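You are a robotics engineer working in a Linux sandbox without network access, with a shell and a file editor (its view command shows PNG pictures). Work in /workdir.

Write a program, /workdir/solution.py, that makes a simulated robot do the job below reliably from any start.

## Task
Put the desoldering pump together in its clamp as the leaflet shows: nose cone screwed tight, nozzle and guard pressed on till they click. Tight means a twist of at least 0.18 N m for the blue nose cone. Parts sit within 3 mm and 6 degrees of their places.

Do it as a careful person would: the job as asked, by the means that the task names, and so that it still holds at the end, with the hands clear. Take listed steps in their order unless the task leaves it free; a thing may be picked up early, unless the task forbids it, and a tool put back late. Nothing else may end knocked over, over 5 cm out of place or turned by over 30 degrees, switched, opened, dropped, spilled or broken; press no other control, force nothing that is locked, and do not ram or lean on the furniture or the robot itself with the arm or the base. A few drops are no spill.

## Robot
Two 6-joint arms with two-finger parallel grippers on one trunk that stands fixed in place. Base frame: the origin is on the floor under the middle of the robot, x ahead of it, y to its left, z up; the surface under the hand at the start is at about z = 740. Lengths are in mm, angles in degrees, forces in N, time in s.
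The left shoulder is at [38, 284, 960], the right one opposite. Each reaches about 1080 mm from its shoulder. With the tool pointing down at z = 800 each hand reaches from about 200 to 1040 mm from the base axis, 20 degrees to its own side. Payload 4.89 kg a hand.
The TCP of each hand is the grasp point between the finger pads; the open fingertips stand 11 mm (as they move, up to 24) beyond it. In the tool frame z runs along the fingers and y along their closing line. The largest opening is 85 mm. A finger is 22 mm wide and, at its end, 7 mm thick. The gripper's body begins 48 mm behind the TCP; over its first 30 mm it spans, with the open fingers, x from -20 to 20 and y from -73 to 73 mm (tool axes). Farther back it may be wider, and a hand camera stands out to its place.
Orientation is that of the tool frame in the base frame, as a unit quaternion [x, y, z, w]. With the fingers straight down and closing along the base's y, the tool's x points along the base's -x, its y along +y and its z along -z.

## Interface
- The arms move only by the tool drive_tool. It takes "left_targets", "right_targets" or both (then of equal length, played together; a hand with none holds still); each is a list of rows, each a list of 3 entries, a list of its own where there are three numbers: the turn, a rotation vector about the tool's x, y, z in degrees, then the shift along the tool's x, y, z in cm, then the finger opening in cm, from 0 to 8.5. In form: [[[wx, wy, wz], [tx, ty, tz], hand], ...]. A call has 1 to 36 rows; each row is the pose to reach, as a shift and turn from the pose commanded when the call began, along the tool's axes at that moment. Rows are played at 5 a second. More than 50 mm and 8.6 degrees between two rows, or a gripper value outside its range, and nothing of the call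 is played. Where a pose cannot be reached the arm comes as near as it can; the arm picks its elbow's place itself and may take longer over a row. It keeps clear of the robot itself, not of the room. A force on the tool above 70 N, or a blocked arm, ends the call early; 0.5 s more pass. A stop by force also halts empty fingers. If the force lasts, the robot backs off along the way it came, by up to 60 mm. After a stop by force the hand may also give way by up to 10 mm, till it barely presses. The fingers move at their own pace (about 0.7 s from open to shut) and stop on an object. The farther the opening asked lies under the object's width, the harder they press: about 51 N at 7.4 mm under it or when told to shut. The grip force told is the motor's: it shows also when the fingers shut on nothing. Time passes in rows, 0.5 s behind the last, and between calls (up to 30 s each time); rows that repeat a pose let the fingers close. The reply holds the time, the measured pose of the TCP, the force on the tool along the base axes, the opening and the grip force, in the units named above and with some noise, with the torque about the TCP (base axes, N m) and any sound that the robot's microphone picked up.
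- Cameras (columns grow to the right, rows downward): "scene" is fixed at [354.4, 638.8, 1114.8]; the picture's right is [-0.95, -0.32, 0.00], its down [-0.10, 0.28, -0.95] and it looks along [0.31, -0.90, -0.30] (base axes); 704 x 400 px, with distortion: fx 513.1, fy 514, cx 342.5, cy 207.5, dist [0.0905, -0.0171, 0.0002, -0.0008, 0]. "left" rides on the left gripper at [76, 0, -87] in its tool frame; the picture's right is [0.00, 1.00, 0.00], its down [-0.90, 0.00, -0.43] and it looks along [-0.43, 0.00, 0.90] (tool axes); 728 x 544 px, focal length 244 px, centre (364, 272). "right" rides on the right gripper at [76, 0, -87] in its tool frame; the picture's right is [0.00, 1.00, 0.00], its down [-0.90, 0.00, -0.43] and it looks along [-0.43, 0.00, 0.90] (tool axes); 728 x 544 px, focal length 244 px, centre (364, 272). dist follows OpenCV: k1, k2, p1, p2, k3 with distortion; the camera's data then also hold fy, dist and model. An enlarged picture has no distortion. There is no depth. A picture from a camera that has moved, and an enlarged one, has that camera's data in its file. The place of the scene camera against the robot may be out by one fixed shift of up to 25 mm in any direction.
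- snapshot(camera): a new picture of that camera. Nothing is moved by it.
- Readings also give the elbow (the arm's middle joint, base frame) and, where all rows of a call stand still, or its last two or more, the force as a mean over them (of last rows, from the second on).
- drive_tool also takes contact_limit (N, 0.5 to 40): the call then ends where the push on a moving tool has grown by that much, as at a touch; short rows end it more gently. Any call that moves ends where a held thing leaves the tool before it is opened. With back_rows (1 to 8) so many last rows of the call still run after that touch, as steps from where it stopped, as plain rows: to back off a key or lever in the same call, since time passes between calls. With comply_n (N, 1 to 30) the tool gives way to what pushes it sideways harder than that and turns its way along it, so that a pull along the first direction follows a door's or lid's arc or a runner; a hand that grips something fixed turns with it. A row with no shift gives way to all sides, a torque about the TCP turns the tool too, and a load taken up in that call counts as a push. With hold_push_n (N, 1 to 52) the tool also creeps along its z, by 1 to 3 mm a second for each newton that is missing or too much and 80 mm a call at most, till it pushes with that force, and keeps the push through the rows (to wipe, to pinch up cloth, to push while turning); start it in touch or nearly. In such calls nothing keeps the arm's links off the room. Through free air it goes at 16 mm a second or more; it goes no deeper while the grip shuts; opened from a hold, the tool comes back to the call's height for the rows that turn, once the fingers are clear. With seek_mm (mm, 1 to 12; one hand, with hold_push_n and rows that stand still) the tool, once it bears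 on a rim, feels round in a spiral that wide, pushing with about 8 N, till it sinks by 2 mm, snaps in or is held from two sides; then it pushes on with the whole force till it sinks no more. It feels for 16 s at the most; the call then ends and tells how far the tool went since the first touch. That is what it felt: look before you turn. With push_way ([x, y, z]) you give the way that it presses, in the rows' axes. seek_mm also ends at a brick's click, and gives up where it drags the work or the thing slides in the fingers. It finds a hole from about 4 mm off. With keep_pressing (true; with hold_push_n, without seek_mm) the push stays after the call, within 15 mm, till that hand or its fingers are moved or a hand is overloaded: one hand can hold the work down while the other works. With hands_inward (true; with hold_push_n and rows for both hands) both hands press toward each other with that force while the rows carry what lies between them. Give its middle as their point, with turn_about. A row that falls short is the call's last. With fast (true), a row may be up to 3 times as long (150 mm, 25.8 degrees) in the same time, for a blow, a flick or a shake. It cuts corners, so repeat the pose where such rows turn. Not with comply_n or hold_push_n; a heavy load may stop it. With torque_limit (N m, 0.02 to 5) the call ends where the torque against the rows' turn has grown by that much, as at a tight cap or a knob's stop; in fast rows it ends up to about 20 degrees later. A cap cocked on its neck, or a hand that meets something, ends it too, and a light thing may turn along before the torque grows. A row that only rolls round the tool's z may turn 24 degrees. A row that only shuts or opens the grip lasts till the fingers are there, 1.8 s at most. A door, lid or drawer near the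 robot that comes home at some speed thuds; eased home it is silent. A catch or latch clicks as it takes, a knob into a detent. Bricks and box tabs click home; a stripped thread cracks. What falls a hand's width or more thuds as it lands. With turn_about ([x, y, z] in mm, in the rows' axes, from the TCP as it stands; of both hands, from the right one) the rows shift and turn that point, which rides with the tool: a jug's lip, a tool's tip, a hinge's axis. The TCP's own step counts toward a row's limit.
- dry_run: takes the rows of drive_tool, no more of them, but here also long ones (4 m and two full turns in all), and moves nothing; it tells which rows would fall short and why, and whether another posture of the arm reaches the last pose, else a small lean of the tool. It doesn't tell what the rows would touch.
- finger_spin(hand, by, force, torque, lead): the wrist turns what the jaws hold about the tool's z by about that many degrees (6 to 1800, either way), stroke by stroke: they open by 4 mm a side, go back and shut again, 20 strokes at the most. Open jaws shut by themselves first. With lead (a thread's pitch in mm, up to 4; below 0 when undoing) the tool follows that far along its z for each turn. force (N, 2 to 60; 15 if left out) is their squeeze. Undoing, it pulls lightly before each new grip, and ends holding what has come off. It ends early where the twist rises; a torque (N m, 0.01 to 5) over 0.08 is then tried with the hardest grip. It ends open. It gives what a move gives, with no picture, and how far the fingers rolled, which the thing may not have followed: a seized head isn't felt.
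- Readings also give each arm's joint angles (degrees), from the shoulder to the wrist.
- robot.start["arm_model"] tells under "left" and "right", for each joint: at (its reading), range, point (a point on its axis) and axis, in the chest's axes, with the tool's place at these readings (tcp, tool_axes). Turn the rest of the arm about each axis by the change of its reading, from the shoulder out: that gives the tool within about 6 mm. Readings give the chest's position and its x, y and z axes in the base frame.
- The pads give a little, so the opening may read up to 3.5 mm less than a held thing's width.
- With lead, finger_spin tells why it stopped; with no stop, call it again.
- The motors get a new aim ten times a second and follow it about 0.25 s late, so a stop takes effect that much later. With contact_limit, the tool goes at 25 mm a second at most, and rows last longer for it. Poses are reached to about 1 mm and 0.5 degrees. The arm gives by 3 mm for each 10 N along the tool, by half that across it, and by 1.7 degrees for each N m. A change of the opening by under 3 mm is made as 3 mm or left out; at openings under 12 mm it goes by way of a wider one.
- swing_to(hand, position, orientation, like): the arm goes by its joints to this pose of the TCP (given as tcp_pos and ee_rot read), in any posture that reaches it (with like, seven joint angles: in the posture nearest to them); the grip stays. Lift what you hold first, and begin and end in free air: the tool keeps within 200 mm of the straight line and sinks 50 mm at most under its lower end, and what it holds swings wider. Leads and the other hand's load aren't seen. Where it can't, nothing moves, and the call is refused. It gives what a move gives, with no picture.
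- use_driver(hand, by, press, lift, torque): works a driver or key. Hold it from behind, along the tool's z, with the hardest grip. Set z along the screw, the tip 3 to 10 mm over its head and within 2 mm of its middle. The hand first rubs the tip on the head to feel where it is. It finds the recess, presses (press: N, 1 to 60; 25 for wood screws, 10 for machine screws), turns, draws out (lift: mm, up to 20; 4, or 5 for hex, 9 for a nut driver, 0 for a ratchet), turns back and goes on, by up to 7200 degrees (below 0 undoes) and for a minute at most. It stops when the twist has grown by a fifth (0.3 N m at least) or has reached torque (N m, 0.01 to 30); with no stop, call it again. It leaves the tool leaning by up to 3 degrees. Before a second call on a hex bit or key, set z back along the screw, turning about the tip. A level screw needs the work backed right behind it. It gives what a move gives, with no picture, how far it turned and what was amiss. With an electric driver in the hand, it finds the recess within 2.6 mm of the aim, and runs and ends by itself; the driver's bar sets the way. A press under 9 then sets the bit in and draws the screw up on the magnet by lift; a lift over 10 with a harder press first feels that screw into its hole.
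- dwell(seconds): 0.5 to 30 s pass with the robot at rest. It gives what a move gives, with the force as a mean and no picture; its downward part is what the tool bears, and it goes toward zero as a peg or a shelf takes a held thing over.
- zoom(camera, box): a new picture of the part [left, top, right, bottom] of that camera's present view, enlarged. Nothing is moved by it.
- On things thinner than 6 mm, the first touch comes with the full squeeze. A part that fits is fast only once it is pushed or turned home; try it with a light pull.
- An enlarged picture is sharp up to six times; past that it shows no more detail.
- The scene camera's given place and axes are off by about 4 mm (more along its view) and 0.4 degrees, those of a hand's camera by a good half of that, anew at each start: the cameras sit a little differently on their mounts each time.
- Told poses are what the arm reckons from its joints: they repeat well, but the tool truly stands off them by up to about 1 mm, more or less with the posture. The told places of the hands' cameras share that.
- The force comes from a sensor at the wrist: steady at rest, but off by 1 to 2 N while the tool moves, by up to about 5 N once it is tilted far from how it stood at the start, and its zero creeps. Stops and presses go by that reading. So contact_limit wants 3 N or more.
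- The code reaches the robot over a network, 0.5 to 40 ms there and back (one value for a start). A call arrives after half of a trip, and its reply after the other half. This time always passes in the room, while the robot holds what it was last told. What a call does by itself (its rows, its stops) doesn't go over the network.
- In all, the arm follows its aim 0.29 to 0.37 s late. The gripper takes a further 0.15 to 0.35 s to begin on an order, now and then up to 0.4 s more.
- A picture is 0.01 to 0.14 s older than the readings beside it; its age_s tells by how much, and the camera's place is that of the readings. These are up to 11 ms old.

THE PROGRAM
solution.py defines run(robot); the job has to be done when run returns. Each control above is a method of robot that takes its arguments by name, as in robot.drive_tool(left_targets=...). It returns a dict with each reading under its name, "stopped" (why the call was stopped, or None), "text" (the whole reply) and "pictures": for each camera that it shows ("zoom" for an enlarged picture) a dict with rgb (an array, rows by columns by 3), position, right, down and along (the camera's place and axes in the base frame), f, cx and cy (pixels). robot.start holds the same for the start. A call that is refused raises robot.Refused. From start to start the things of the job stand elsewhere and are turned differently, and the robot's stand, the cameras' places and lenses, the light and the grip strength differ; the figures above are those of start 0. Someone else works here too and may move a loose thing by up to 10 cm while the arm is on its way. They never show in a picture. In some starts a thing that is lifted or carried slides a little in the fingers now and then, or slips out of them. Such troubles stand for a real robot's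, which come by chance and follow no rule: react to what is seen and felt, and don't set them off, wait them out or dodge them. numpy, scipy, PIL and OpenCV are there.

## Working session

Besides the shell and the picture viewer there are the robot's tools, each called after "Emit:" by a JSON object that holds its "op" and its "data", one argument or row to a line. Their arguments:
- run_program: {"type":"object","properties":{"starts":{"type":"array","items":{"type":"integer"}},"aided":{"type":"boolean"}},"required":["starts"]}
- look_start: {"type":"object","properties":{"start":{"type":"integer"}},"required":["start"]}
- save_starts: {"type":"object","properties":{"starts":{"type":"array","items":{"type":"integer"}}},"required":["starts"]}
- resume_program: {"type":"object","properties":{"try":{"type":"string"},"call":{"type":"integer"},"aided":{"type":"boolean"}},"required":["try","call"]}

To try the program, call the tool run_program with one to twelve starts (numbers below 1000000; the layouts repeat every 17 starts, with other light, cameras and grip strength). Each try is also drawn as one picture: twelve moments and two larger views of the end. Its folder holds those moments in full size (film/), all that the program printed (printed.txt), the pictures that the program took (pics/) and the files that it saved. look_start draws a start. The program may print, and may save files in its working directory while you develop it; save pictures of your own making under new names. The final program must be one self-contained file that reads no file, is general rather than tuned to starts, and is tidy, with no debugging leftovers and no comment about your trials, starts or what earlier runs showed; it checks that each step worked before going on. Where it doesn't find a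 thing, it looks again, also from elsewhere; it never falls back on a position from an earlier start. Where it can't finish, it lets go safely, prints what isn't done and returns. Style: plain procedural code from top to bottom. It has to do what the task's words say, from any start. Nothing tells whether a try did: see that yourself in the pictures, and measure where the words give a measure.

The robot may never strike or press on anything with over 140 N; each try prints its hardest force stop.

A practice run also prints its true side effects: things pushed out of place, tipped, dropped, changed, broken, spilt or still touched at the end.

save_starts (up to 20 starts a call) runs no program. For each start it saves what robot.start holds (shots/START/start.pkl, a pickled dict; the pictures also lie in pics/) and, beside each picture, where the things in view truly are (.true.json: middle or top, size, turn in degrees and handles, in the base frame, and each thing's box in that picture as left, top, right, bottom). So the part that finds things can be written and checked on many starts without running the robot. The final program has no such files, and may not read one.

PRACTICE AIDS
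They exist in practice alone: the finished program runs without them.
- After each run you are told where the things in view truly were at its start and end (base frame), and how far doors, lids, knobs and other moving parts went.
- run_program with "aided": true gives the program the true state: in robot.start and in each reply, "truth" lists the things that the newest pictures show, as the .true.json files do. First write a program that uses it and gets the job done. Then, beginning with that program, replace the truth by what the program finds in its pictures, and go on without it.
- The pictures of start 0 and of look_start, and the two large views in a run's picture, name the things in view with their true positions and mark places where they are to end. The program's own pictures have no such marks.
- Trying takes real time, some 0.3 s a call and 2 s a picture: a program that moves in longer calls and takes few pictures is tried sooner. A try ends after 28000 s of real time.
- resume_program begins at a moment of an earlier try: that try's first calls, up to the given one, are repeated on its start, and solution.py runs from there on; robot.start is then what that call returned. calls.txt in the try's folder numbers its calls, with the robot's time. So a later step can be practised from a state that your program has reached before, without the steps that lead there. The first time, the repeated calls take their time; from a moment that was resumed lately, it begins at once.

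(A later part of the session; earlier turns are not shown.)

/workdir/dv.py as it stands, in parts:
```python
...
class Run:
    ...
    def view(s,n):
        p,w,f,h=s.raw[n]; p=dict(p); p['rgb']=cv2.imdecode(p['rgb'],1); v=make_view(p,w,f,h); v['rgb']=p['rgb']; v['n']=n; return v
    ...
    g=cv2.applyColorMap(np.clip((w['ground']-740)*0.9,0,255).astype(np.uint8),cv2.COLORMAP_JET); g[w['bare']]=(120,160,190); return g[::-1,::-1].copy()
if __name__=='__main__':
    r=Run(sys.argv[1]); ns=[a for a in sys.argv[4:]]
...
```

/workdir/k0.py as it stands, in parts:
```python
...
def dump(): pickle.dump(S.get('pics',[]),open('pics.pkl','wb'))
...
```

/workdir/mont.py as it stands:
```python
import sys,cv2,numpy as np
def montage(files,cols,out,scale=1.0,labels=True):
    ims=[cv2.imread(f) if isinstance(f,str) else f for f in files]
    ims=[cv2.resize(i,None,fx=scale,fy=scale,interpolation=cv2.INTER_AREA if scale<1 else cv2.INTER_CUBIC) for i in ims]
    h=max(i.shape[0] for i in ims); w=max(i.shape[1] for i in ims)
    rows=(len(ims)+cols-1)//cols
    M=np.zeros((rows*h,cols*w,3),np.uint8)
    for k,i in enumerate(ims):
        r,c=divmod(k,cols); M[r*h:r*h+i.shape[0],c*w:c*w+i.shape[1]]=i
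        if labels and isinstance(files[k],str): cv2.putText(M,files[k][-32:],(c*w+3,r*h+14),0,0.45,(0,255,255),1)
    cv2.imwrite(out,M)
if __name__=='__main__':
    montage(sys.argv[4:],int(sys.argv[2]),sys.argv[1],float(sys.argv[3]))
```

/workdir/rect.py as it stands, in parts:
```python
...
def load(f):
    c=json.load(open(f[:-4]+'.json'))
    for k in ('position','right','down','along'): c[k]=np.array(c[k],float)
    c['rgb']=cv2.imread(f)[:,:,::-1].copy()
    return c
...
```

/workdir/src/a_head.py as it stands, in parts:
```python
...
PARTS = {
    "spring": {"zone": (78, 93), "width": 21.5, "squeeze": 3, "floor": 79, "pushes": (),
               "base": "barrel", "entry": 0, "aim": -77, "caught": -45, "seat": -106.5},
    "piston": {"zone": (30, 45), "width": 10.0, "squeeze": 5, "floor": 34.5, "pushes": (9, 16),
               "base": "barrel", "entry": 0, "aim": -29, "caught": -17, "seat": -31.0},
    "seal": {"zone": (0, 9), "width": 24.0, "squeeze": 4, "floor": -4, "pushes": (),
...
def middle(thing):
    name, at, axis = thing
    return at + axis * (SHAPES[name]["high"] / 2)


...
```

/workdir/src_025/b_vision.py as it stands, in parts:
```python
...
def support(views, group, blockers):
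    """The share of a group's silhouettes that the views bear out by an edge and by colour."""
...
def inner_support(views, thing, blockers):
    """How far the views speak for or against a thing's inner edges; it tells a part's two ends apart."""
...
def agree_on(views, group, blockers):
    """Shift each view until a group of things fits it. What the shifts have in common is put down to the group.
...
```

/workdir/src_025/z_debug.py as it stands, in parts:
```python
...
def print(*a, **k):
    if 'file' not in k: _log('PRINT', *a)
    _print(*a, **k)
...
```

View /workdir/v/m.png

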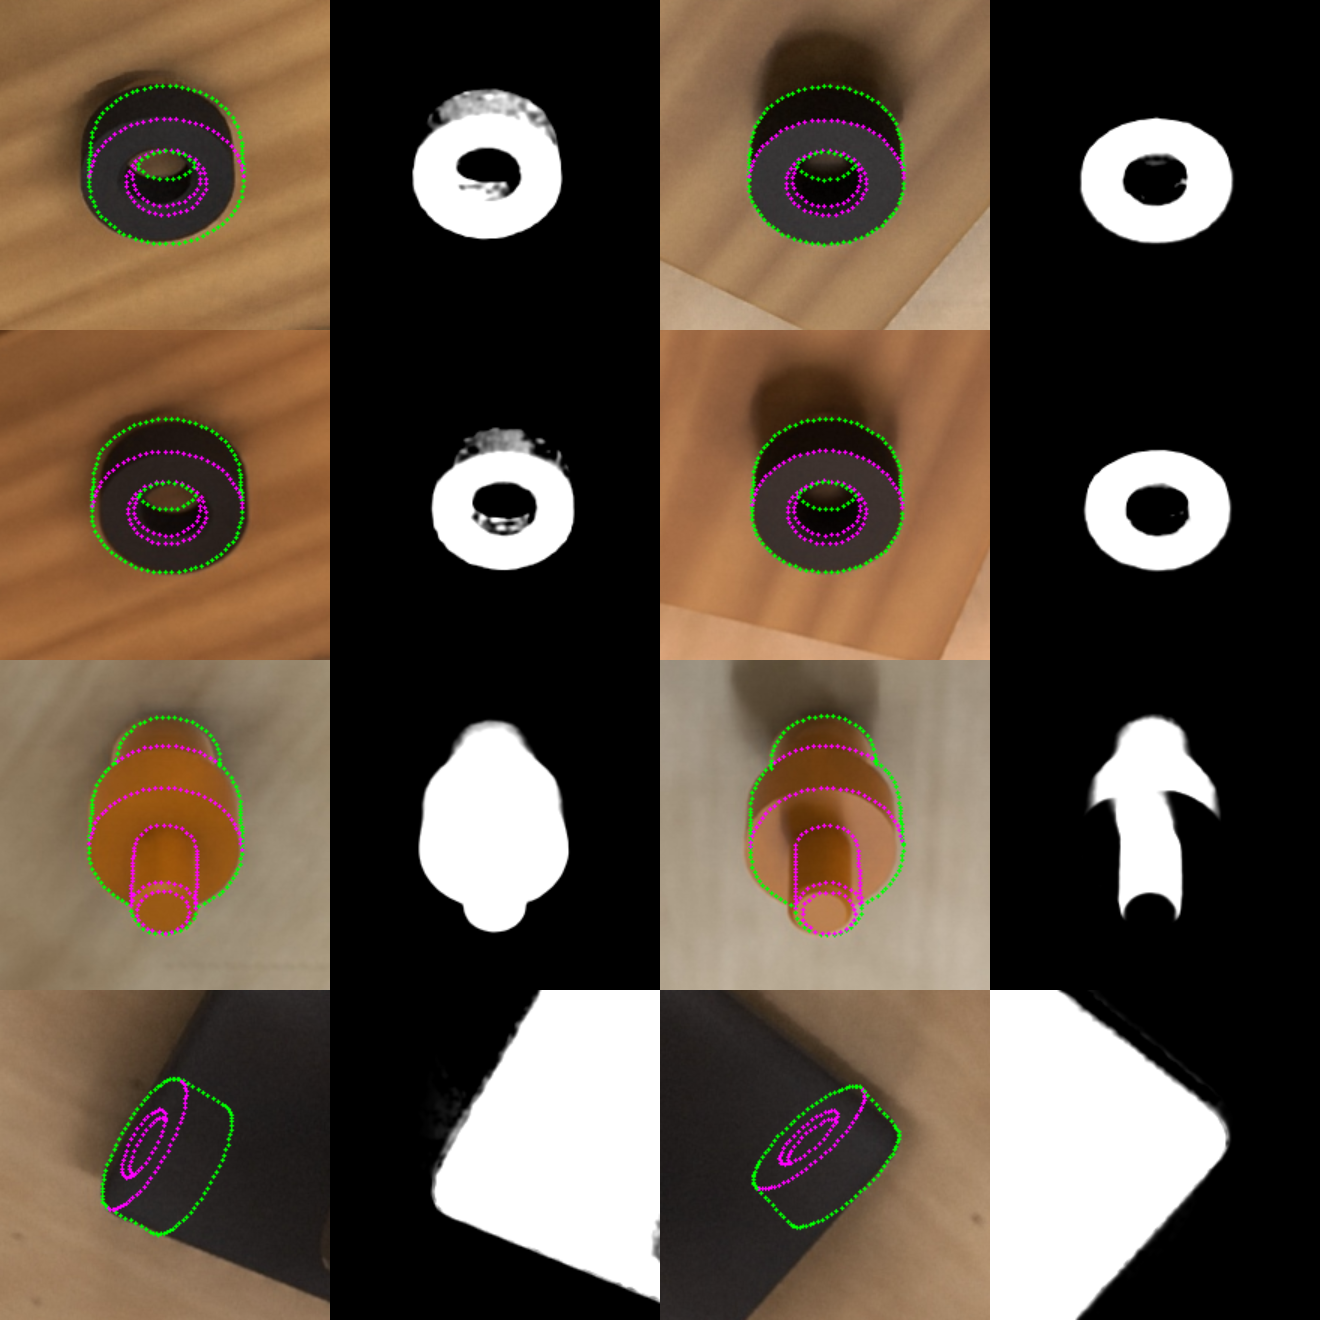

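```bash
cd /workdir && nproc && cat > t33.py <<'E'
from dv import *
import glob, multiprocessing as mp
def job(d):
    r=Run(d); out=[]
    fits=[f for f in r.fits if isinstance(f[3],tuple) and f[3] in ((15,15,13),(3,3,45))]
    for f in fits:
        views=[r.view(n) for n,_,_ in f[0]]; th,b=f[5],f[2]
        sh,vs,_=agree_on(views,[th],b)
        out.append((d,f[0][0][0],th[0],f[6],support(vs,[th],b),inner_support(vs,th,b),middle(th).round(),sh))
    return out
if __name__=='__main__':
    ds=[d[5:] for d in sorted(glob.glob('runs/02[4-7]_*'))]
    with mp.Pool(4) as p: res=sum(p.map(job,ds),[])
    pickle.dump(res,open('v/insp.pkl','wb'))
    import matplotlib; matplotlib.use('Agg'); import matplotlib.pyplot as plt
    fig,ax=plt.subplots(2,4,figsize=(16,8))
    for a,n in zip(ax.flat,PARTS):
        x=np.array([(e[3],e[4],e[5]) for e in res if e[2]==n]); a.scatter(x[:,0],x[:,1]+x[:,2],s=8); a.set_title(n); a.grid()
    plt.tight_layout(); plt.savefig('v/m.png',dpi=80)
E
OMP_NUM_THREADS=1 timeout 570 python3 t33.py 2>&1 | tail -3
```

```text
2
    import matplotlib; matplotlib.use('Agg'); import matplotlib.pyplot as plt
    ^^^^^^^^^^^^^^^^^
ModuleNotFoundError: No module named 'matplotlib'
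```

```bash
cd /workdir && python3 - <<'E'
import pickle,numpy as np
res=pickle.load(open('v/insp.pkl','rb'))
for n in ['spring','piston','seal','gasket','nose cone','nozzle','guard']:
    e=[x for x in res if x[2]==n]; v=np.array([x[4]+x[5] for x in e])
    print(n,np.histogram(v,np.r_[-1,np.arange(0.1,1.01,0.1),3])[0])
    seen=set()
    for x in sorted(e,key=lambda x:x[4]+x[5]):
        k=(x[0],tuple((x[6]//15)[:2]))
        if 0.25<x[4]+x[5]<(0.5 if n=='spring' else 0.62) and k not in seen: seen.add(k); print('   ',x[0],x[1],'old %.2f new %.2f inner %.2f'%x[3:6],x[6])
E
```

```text
spring [51  5  4  7 22 22  9 37 28  0  0]
    026_start85 39 old 0.27 new 0.27 inner 0.00 [748.  64. 765.]
    026_start99 39 old 0.27 new 0.28 inner 0.00 [823. 153. 783.]
    027_start111 50 old 0.32 new 0.31 inner 0.00 [623. 316. 759.]
    025_start94 57 old 0.35 new 0.35 inner 0.00 [620. 260. 766.]
    027_start107 41 old 0.40 new 0.36 inner 0.00 [633. 190. 760.]
    026_start93 50 old 0.39 new 0.41 inner 0.00 [709.  -9. 750.]
    026_start85 46 old 0.48 new 0.42 inner 0.00 [741.  95. 745.]
    027_start104 48 old 0.43 new 0.42 inner 0.00 [627. 440. 748.]
    027_start113 65 old 0.42 new 0.43 inner 0.00 [966.  53. 752.]
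    026_start85 53 old 0.50 new 0.43 inner 0.00 [745.  81. 752.]
    026_start91 47 old 0.41 new 0.44 inner 0.00 [858. 120. 748.]
    026_start100 41 old 0.45 new 0.46 inner 0.00 [786. 189. 760.]
    027_start111 41 old 0.49 new 0.47 inner 0.00 [607. 339. 760.]
piston [ 7  0  0  0  1  4  2  1  8 19 34]
    027_start111 63 old 0.38 new 0.38 inner 0.03 [717. 144. 749.]
    026_start86 75 old 0.49 new 0.41 inner 0.09 [565.  75. 753.]
    026_start100 54 old 0.49 new 0.41 inner 0.10 [699.  72. 752.]
    027_start104 61 old 0.58 new 0.56 inner -0.04 [717. 174. 762.]
    026_start99 58 old 0.49 new 0.48 inner 0.04 [690.  54. 752.]
seal [ 0  6  2  3  1  2  0  0  3  1 44]
    027_start112 63 old 0.44 new 0.24 inner 0.04 [730.  99. 753.]
    026_start91 32 old 0.45 new 0.24 inner 0.09 [718. 248. 762.]
    027_start112 24 old 0.44 new 0.27 inner 0.10 [706. 186. 762.]
    025_start86 24 old 0.47 new 0.27 inner 0.12 [636. 223. 762.]
    026_start86 24 old 0.46 new 0.29 inner 0.13 [636. 224. 762.]
    026_start91 78 old 0.46 new 0.45 inner 0.06 [743. 163. 761.]
    025_start87 32 old 0.50 new 0.38 inner 0.21 [655. 281. 762.]
gasket [ 0  0  0  0  0  1  0  2  0  1 50]
    027_start112 78 old 0.62 new 0.42 inner 0.14 [702. 116. 759.]
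nose cone [ 0  0  0  0  0  1  3  2  7 37  5]
    025_start93 30 old 0.53 new 0.59 inner 0.00 [ 718. -283.  774.]
nozzle [22 47  5  2  1  0  7  7 13 21  5]
    027_start106 129 old 0.31 new 0.31 inner -0.04 [787. 320. 748.]
    026_start98 137 old 0.54 new 0.23 inner 0.06 [ 722. -199.  745.]
    025_start93 83 old 0.56 new 0.26 inner 0.04 [ 693. -240.  769.]
    025_start95 30 old 0.60 new 0.28 inner 0.06 [ 717. -177.  756.]
    026_start99 32 old 0.61 new 0.40 inner 0.03 [ 836. -130.  756.]
    026_start100 32 old 0.57 new 0.56 inner 0.05 [ 757. -159.  769.]
    026_start89 38 old 0.54 new 0.55 inner 0.07 [750. 128. 776.]
guard [13  1  0  0  0  0  0  4  0  2 44]
```

```bash
cd /workdir && cat build.sh && wc -l src/*.py && cat src/a_head.py
```

```text
#!/bin/bash
# ./build.sh [final | checkpoint-file]   DROPS="['spring']" injects drops
cd /workdir; cat src/a_head.py src/b_vision.py src/c_map.py src/d_move.py src/e_grasp.py src/f_steps.py > solution.py
[ -n "$DROPS" ] && sed "s/__DROPS__/$DROPS/" src/y_drop.py >> solution.py
[ "$1" = final ] || cat src/z_debug.py >> solution.py
[ -f "$1" ] && echo "import zlib, base64; _RESUME.append(_pickle.loads(zlib.decompress(base64.b64decode('$(cat $1)'))))" >> solution.py
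python3 -m py_compile solution.py
  294 src/a_head.py
  328 src/b_vision.py
  189 src/c_map.py
  326 src/d_move.py
  252 src/e_grasp.py
  365 src/f_steps.py
   18 src/y_drop.py
   85 src/z_debug.py
 1857 total
"""Put the desoldering pump together in its clamp.

The hand cameras are first calibrated on the barrel. Then each part in the leaflet's order is
found by its colour and outline, picked up, measured in the fingers above the barrel from both
hand cameras, set on, pressed or screwed home, and looked at again before the next one is fetched.

Lengths are in mm and angles in degrees. All parts are turned shapes, so a "thing" is a tuple
(name, centre of its lower end, direction of its axis). A hand's pose is (position, rotation matrix).
"""
import contextlib
import functools
import itertools

import cv2
import numpy as np
from scipy.spatial.distance import cdist
from scipy.spatial.transform import Rotation

UP = np.array([0.0, 0.0, 1.0])
BASE_AXES = np.eye(3)
DOWN_TOOL = np.diag([-1.0, 1.0, -1.0])
SIDE = {"left": 1, "right": -1}
OTHER = {"left": "right", "right": "left"}

# The arms: shoulder place, link lengths and the working ranges of the six moving joints.
SHOULDER = np.array([60.0, 420.0, 960.0])
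UPPER_ARM, FOREARM, ARM_OFFSET, WRIST, TOOL = 425.0, 392.0, 134.0, 100.0, 242.0
JOINT_LOW = np.array([-160, -85, 5, -55, 20, -170])
JOINT_HIGH = np.array([160, 100, 155, 260, 160, 170])
OUTWARD_GIVE = 0.033  # mm for each N by which a hand that pushes down gives way from its shoulder
WIDE_OPEN = 85.0
PAD_HALF_WIDTH = 11.0
HOUSING_RADIUS, TRUNK_RADIUS, ELBOW_SPREAD = 62.0, 240.0, 485.0
CAMERA_PLACE, CAMERA_TILT = np.array([76.0, 0.0, -87.0]), 25.5
PICTURE_HALF, FOCAL_LENGTH = np.array([364.0, 272.0]), 244.0

# Half sections (radius, height), anticlockwise. The barrel's heights count from its rim.
PROFILES = {
    "barrel": [(0, -135), (15, -135), (15, -17), (17.95, -17), (17.95, -12), (14.2, -12), (14.2, 0),
               (12.95, 0), (12.95, -107), (0, -107)],
    "spring": [(0, 0), (10.4, 0), (10.4, 93), (0, 93)],
    "piston": [(0, 0), (6, 0), (8.7, 4), (8.7, 18), (12.1, 18), (12.1, 30), (5, 30), (5, 45), (4, 46), (0, 46)],
    "seal": [(6.2, 0), (12, 0), (12, 9), (6.2, 9), (5.25, 8), (5.25, 1)],
    "gasket": [(15, 0), (18.4, 0), (18.4, 4), (15, 4)],
    "nose cone": [(14.6, 0), (18.4, 0), (18.4, 24.6), (8, 44), (3.9, 44), (3.2, 43), (3.2, 30), (14.6, 20)],
    "nozzle": [(0, 0), (2.4, 0), (3.15, 0.8), (3.15, 8), (6.2, 8), (6.2, 17.7), (1.8, 30), (0, 30)],
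    "guard": [(6.9, 0), (8.95, 0), (8.95, 25.5), (7.45, 27), (0, 27), (0, 24), (6.4, 24), (6.4, 0.6)],
    "wide socket": [(9.8, 0), (18.25, 0), (18.25, 20), (9.8, 20)],
    "small socket": [(4, 0), (12.5, 0), (12.5, 12), (4, 12)],
    "peg": [(0, 0), (9, 0), (9, 20), (0, 20)],
    "post": [(0, 0), (8, 0), (8, 8), (0, 8)],
    "ribs": [(0, 0), (17.5, 0), (17.5, 8), (0, 8)],
}
COLOURS = {"barrel": "blue", "spring": "wire", "piston": "orange", "seal": "black", "gasket": "red",
           "nose cone": "glossy blue", "nozzle": "white", "guard": "yellow",
           "wide socket": "board", "small socket": "board"}
SHEEN = {"barrel": 1.0}  # how far in from its outline a thing shows no colour

# The parts in the leaflet's order. Heights on the barrel are those of the part's lower end over the rim.
#   zone, width: the stretch of the part that the pads hold, and how thick it is there
#   squeeze: how far under that width the fingers are told to close
#   floor: how far down the part the fingers may come without meeting the barrel
#   pushes: the forces with which it is pushed home while it is still held
#   base: the piece that it is centred on; entry: the height at which it reaches the top of the stack
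#   aim: the height that it is lowered to; caught: it is on its way in if it gets below this; seat: its place
PARTS = {
    "spring": {"zone": (78, 93), "width": 21.5, "squeeze": 3, "floor": 79, "pushes": (),
               "base": "barrel", "entry": 0, "aim": -77, "caught": -45, "seat": -106.5},
    "piston": {"zone": (30, 45), "width": 10.0, "squeeze": 5, "floor": 34.5, "pushes": (9, 16),
               "base": "barrel", "entry": 0, "aim": -29, "caught": -17, "seat": -31.0},
    "seal": {"zone": (0, 9), "width": 24.0, "squeeze": 4, "floor": -4, "pushes": (),
             "base": "piston", "entry": 17, "aim": 13, "caught": 18, "seat": -2.0},
    "gasket": {"zone": (0, 4), "width": 36.8, "squeeze": 3, "floor": -3, "pushes": (),
               "base": "barrel", "entry": 15, "aim": -11.5, "caught": -5, "seat": -12.0},
    "nose cone": {"zone": (0, 24), "width": 36.8, "squeeze": 4, "floor": 5, "pushes": (),
                  "base": "barrel", "entry": 15, "aim": -5, "caught": -0.8, "seat": -8.0},
    "nozzle": {"zone": (8, 17.7), "width": 12.4, "squeeze": 8, "floor": 9.2, "pushes": (10, 15),
               "base": "nose cone", "entry": 36, "aim": 31, "caught": 37.5, "seat": 28.0},
    "guard": {"zone": (0, 25), "width": 17.9, "squeeze": 8, "floor": 3, "pushes": (10, 16, 22),
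              "base": "nose cone", "entry": 58, "aim": 36, "caught": 49, "seat": 36.5},
}
CLICKING = ("nozzle", "guard")
REVERSIBLE = ("spring", "seal", "gasket")
RESTING_TILTS = {"spring": (0, 90), "piston": (0, 180, 76, 90, 115), "seal": (0, 25, 90), "gasket": (0, 20),
                 "nose cone": (0, 180, 90, 118), "nozzle": (0, 180, 90, 110), "guard": (0, 180, 90)}
PRESS_STEP = 10
THREAD_PITCH = 2.0
TIGHTENING_TORQUE, LEAST_TORQUE = 0.28, 0.23
CLAMP_PUSH = 18
LEANS = (0, 6, 12, 20, 30)
ATTEMPTS = 8

TABLE, RIM = 740.0, 887.0
CLAMP_SIZE, CLAMP_TOP = (116, 96), 752.0
CLAMP_COLUMNS = ((45, 816.0), (24, 832.0))
BOARD_SIZE, BOARD_TOP = (150, 130), 750.0
# The holders on each of the two boards: shape, place in the board's axes, the part it carries and how high.
HOLDERS = ([("wide socket", 35, 30, "piston", 2), ("peg", -35, 30, "spring", 0),
            ("post", -35, -32, "seal", 8), ("ribs", 35, -32, "gasket", 8)],
           [("small socket", -35, -32, "nozzle", 4)])

# The hands keep within this much behind and beside the barrel, clear of the walls round the table.
ROOM_BEHIND, ROOM_BESIDE = 270, 570
CLUTTER_TOP, WALL_TOP = 1010.0, 2000.0

# Maps of the table have cells of 1 mm, rows along x and columns along y.
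MAP_CORNER, MAP_SIZE = np.array([300.0, -700.0]), (900, 1400)


class Setback(Exception):
    """A step did not go as planned, and is to be taken up again from what is then seen."""


# ---------------------------------------------------------------- geometry

def unit(vector):
    vector = np.asarray(vector, float)
    return vector / (np.linalg.norm(vector, axis=-1, keepdims=True) + 1e-12)


def ramp(value, zero, one):
    return np.clip((value - zero) / (one - zero), 0, 1)


def turn(axis, degrees):
    return Rotation.from_rotvec(unit(axis) * np.radians(degrees)).as_matrix()


def level(degrees):
    return np.array([np.cos(np.radians(degrees)), np.sin(np.radians(degrees)), 0.0])


def angle(first, second):
    return np.degrees(np.arccos(np.clip(unit(first) @ unit(second), -1, 1)))


def frame(axis):
    x = unit(np.cross(axis, [0.3, 0.9, 0.1] if abs(axis[1]) < 0.8 else [1, 0, 0.1]))
    return np.column_stack([x, np.cross(axis, x), axis])


def pointing(yaw, pitch=0):
    """The tool straight down, then pitched forward and turned to the left."""
    return turn(UP, yaw) @ turn([0, 1, 0], -pitch) @ DOWN_TOOL


def make_shape(profile):
    """A turned shape: its profile, the profile's normals, a raster of it and points on its skin."""
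    profile = np.array(profile, float)
    low, high, radius = profile[:, 1].min(), profile[:, 1].max(), profile[:, 0].max()
    raster = np.zeros((int((high - low) * 10) + 21, int(radius * 10) + 12), np.uint8)
    cv2.fillPoly(raster, [np.round((profile - [0, low - 1]) * 10).astype(np.int32)], 1)
    steps = np.roll(profile, -1, 0) - profile
    section = np.vstack([start + np.linspace(0, 1, int(np.linalg.norm(step) / 0.7) + 2)[:, None] * step
                         for start, step in zip(profile, steps)])
    rings = [section[:, :1] * level(a) + section[:, 1:] * UP for a in np.arange(0, 360, 40 / radius)]
    return {"profile": profile, "normals": unit(steps[:, ::-1] * [1, -1]), "raster": raster,
            "skin": np.vstack(rings), "low": low, "high": high, "radius": radius}


SHAPES = {name: make_shape(profile) for name, profile in PROFILES.items()}


def inside(shape, points):
    raster = shape["raster"]
    column = np.minimum(np.hypot(points[..., 0], points[..., 1]) * 10 + 0.5, raster.shape[1] - 1)
    row = np.clip((points[..., 2] - shape["low"] + 1) * 10 + 0.5, 0, raster.shape[0] - 1)
    return raster[row.astype(int), column.astype(int)] > 0


def middle(thing):
    name, at, axis = thing
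    return at + axis * (SHAPES[name]["high"] / 2)


def top_of(thing):
    name, at, axis = thing
    return at + axis * SHAPES[name]["high"]


def centred(name, centre, axis):
    return name, centre - axis * (SHAPES[name]["high"] / 2), axis


def skin(thing):
    name, at, axis = thing
    return at + SHAPES[name]["skin"] @ frame(axis).T


def into_tool(pose, thing):
    return thing[0], pose[1].T @ (thing[1] - pose[0]), pose[1].T @ thing[2]


def from_tool(pose, thing):
    return thing[0], pose[0] + pose[1] @ thing[1], pose[1] @ thing[2]


# ---------------------------------------------------------------- the arm and the hand

def shoulder(hand):
    return SHOULDER * [1, SIDE[hand], 1]


def solve_arm(hand, pose):
    """Joint angles for a tool pose (elbow up), the reach left over, and the places of the wrist's housings and the elbow."""
    position, rotation = pose
    side, z = SIDE[hand], rotation[:, 2]
    wrist = position - TOOL * z - shoulder(hand)
    swing = np.arctan2(wrist[1], wrist[0]) + side * np.arcsin(min(1, ARM_OFFSET / np.hypot(*wrist[:2])))
    out = level(np.degrees(swing))
    across = np.cross(UP, out)
    offset = unit(np.cross(z, across))
    inner = wrist - WRIST * offset
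    span = np.hypot(inner @ out, inner[2])
    elbow = np.arccos(np.clip((span ** 2 - UPPER_ARM ** 2 - FOREARM ** 2) / (2 * UPPER_ARM * FOREARM), -1, 1))
    lift = np.arctan2(inner @ out, inner[2]) - np.arctan2(FOREARM * np.sin(elbow), UPPER_ARM + FOREARM * np.cos(elbow))
    bend = lift + elbow + np.arctan2(offset[2], offset @ out)
    swivel = np.arccos(np.clip(-side * z @ across, -1, 1))
    roll = np.arctan2(side * np.cross(offset, rotation[:, 0]) @ z, -offset @ rotation[:, 0])
    upper_arm = UPPER_ARM * (out * np.sin(lift) + UP * np.cos(lift))
    housings = shoulder(hand) + np.array([wrist, inner, inner + side * ARM_OFFSET * across, upper_arm])
    return np.degrees([-side * swing, lift, elbow, bend, swivel, roll]), UPPER_ARM + FOREARM - span, housings


def arm_pose(hand, joints):
    """The tool's pose at these joint angles."""
    side = SIDE[hand]
    out = level(-side * joints[0])
    inward = -side * np.cross(UP, out)
    lift, elbow, bend, swivel = np.radians(joints[1:5])
    rise = bend - lift - elbow
    offset = out * np.cos(rise) + UP * np.sin(rise)
    z = (out * np.sin(rise) - UP * np.cos(rise)) * np.sin(swivel) + inward * np.cos(swivel)
    x = turn(-side * z, joints[5]) @ -offset
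    links = sum(length * (out * np.sin(slant) + UP * np.cos(slant))
                for length, slant in ((UPPER_ARM, lift), (FOREARM, lift + elbow)))
    position = shoulder(hand) + links + ARM_OFFSET * inward + WRIST * offset + TOOL * z
    return position, np.column_stack([x, np.cross(z, x), z])


def reachable(hand, pose, spare=8, slack=0):
    """Whether a pose leaves some reach to spare, the joints about in their ranges and the elbow off trunk and walls."""
    joints, reach, (*_, elbow) = solve_arm(hand, pose)
    in_range = (joints > JOINT_LOW - slack).all() and (joints < JOINT_HIGH + slack).all()
    return in_range and reach > spare and np.linalg.norm(elbow[:2]) > TRUNK_RADIUS and abs(elbow[1]) < ELBOW_SPREAD


def within_reach(hand, pose, pivot):
    """The pose, leaned toward the shoulder about a pivot as far as the arm needs it."""
    position, rotation = pose
    lean = turn(np.cross(pivot - shoulder(hand), UP), 1.5)
    for _ in range(30):
        if solve_arm(hand, (position, rotation))[1] < 14:
            position, rotation = pivot + lean @ (position - pivot), lean @ rotation
    return position, rotation


def heading(vector):
    return np.degrees(np.arctan2(vector[1], vector[0]))


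def tip_depth(opening):
    """How far the fingertips stand beyond the TCP."""
    return np.sqrt(57.15 ** 2 - (opening / 2 - 6.2) ** 2) - 33.15


def hand_boxes(opening):
    """The hand as boxes (low corner, high corner) in tool axes: fingers first, then body and camera."""
    gap, tip = opening / 2, tip_depth(opening)
    finger = [((-11, gap, tip - 37), (11, gap + 7.5, tip)),
              ((-9, gap, tip - 37), (9, gap + 14, tip - 11)),
              ((-20, gap, -78), (20, min(gap + 42, 73), tip - 35))]
    mirrored = [((x0, -y1, z0), (x1, -y0, z1)) for (x0, y0, z0), (x1, y1, z1) in finger]
    body = [((-20, -45, -78), (20, 45, -48)), ((-42, -45, -190), (42, 45, -78)), ((40, -24, -125), (100, 24, -68))]
    return np.array(finger[:2] + mirrored[:2] + finger[2:] + mirrored[2:] + body, float)


def box_points(boxes, spacing):
    points = []
    for low, high in boxes:
        axes = [np.linspace(a, b, int((b - a) / spacing) + 2) for a, b in zip(low, high)]
        grid = np.stack(np.meshgrid(*axes), -1).reshape(-1, 3)
        points.append(grid[((grid == low) | (grid == high)).any(1)])
    return np.vstack(points)


@functools.lru_cache(maxsize=None)
def finger_points(opening):
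    return box_points(hand_boxes(opening)[:4], 3.5)


@functools.lru_cache(maxsize=None)
def hand_points(opening, spacing=11):
    return box_points(hand_boxes(opening), spacing)
```

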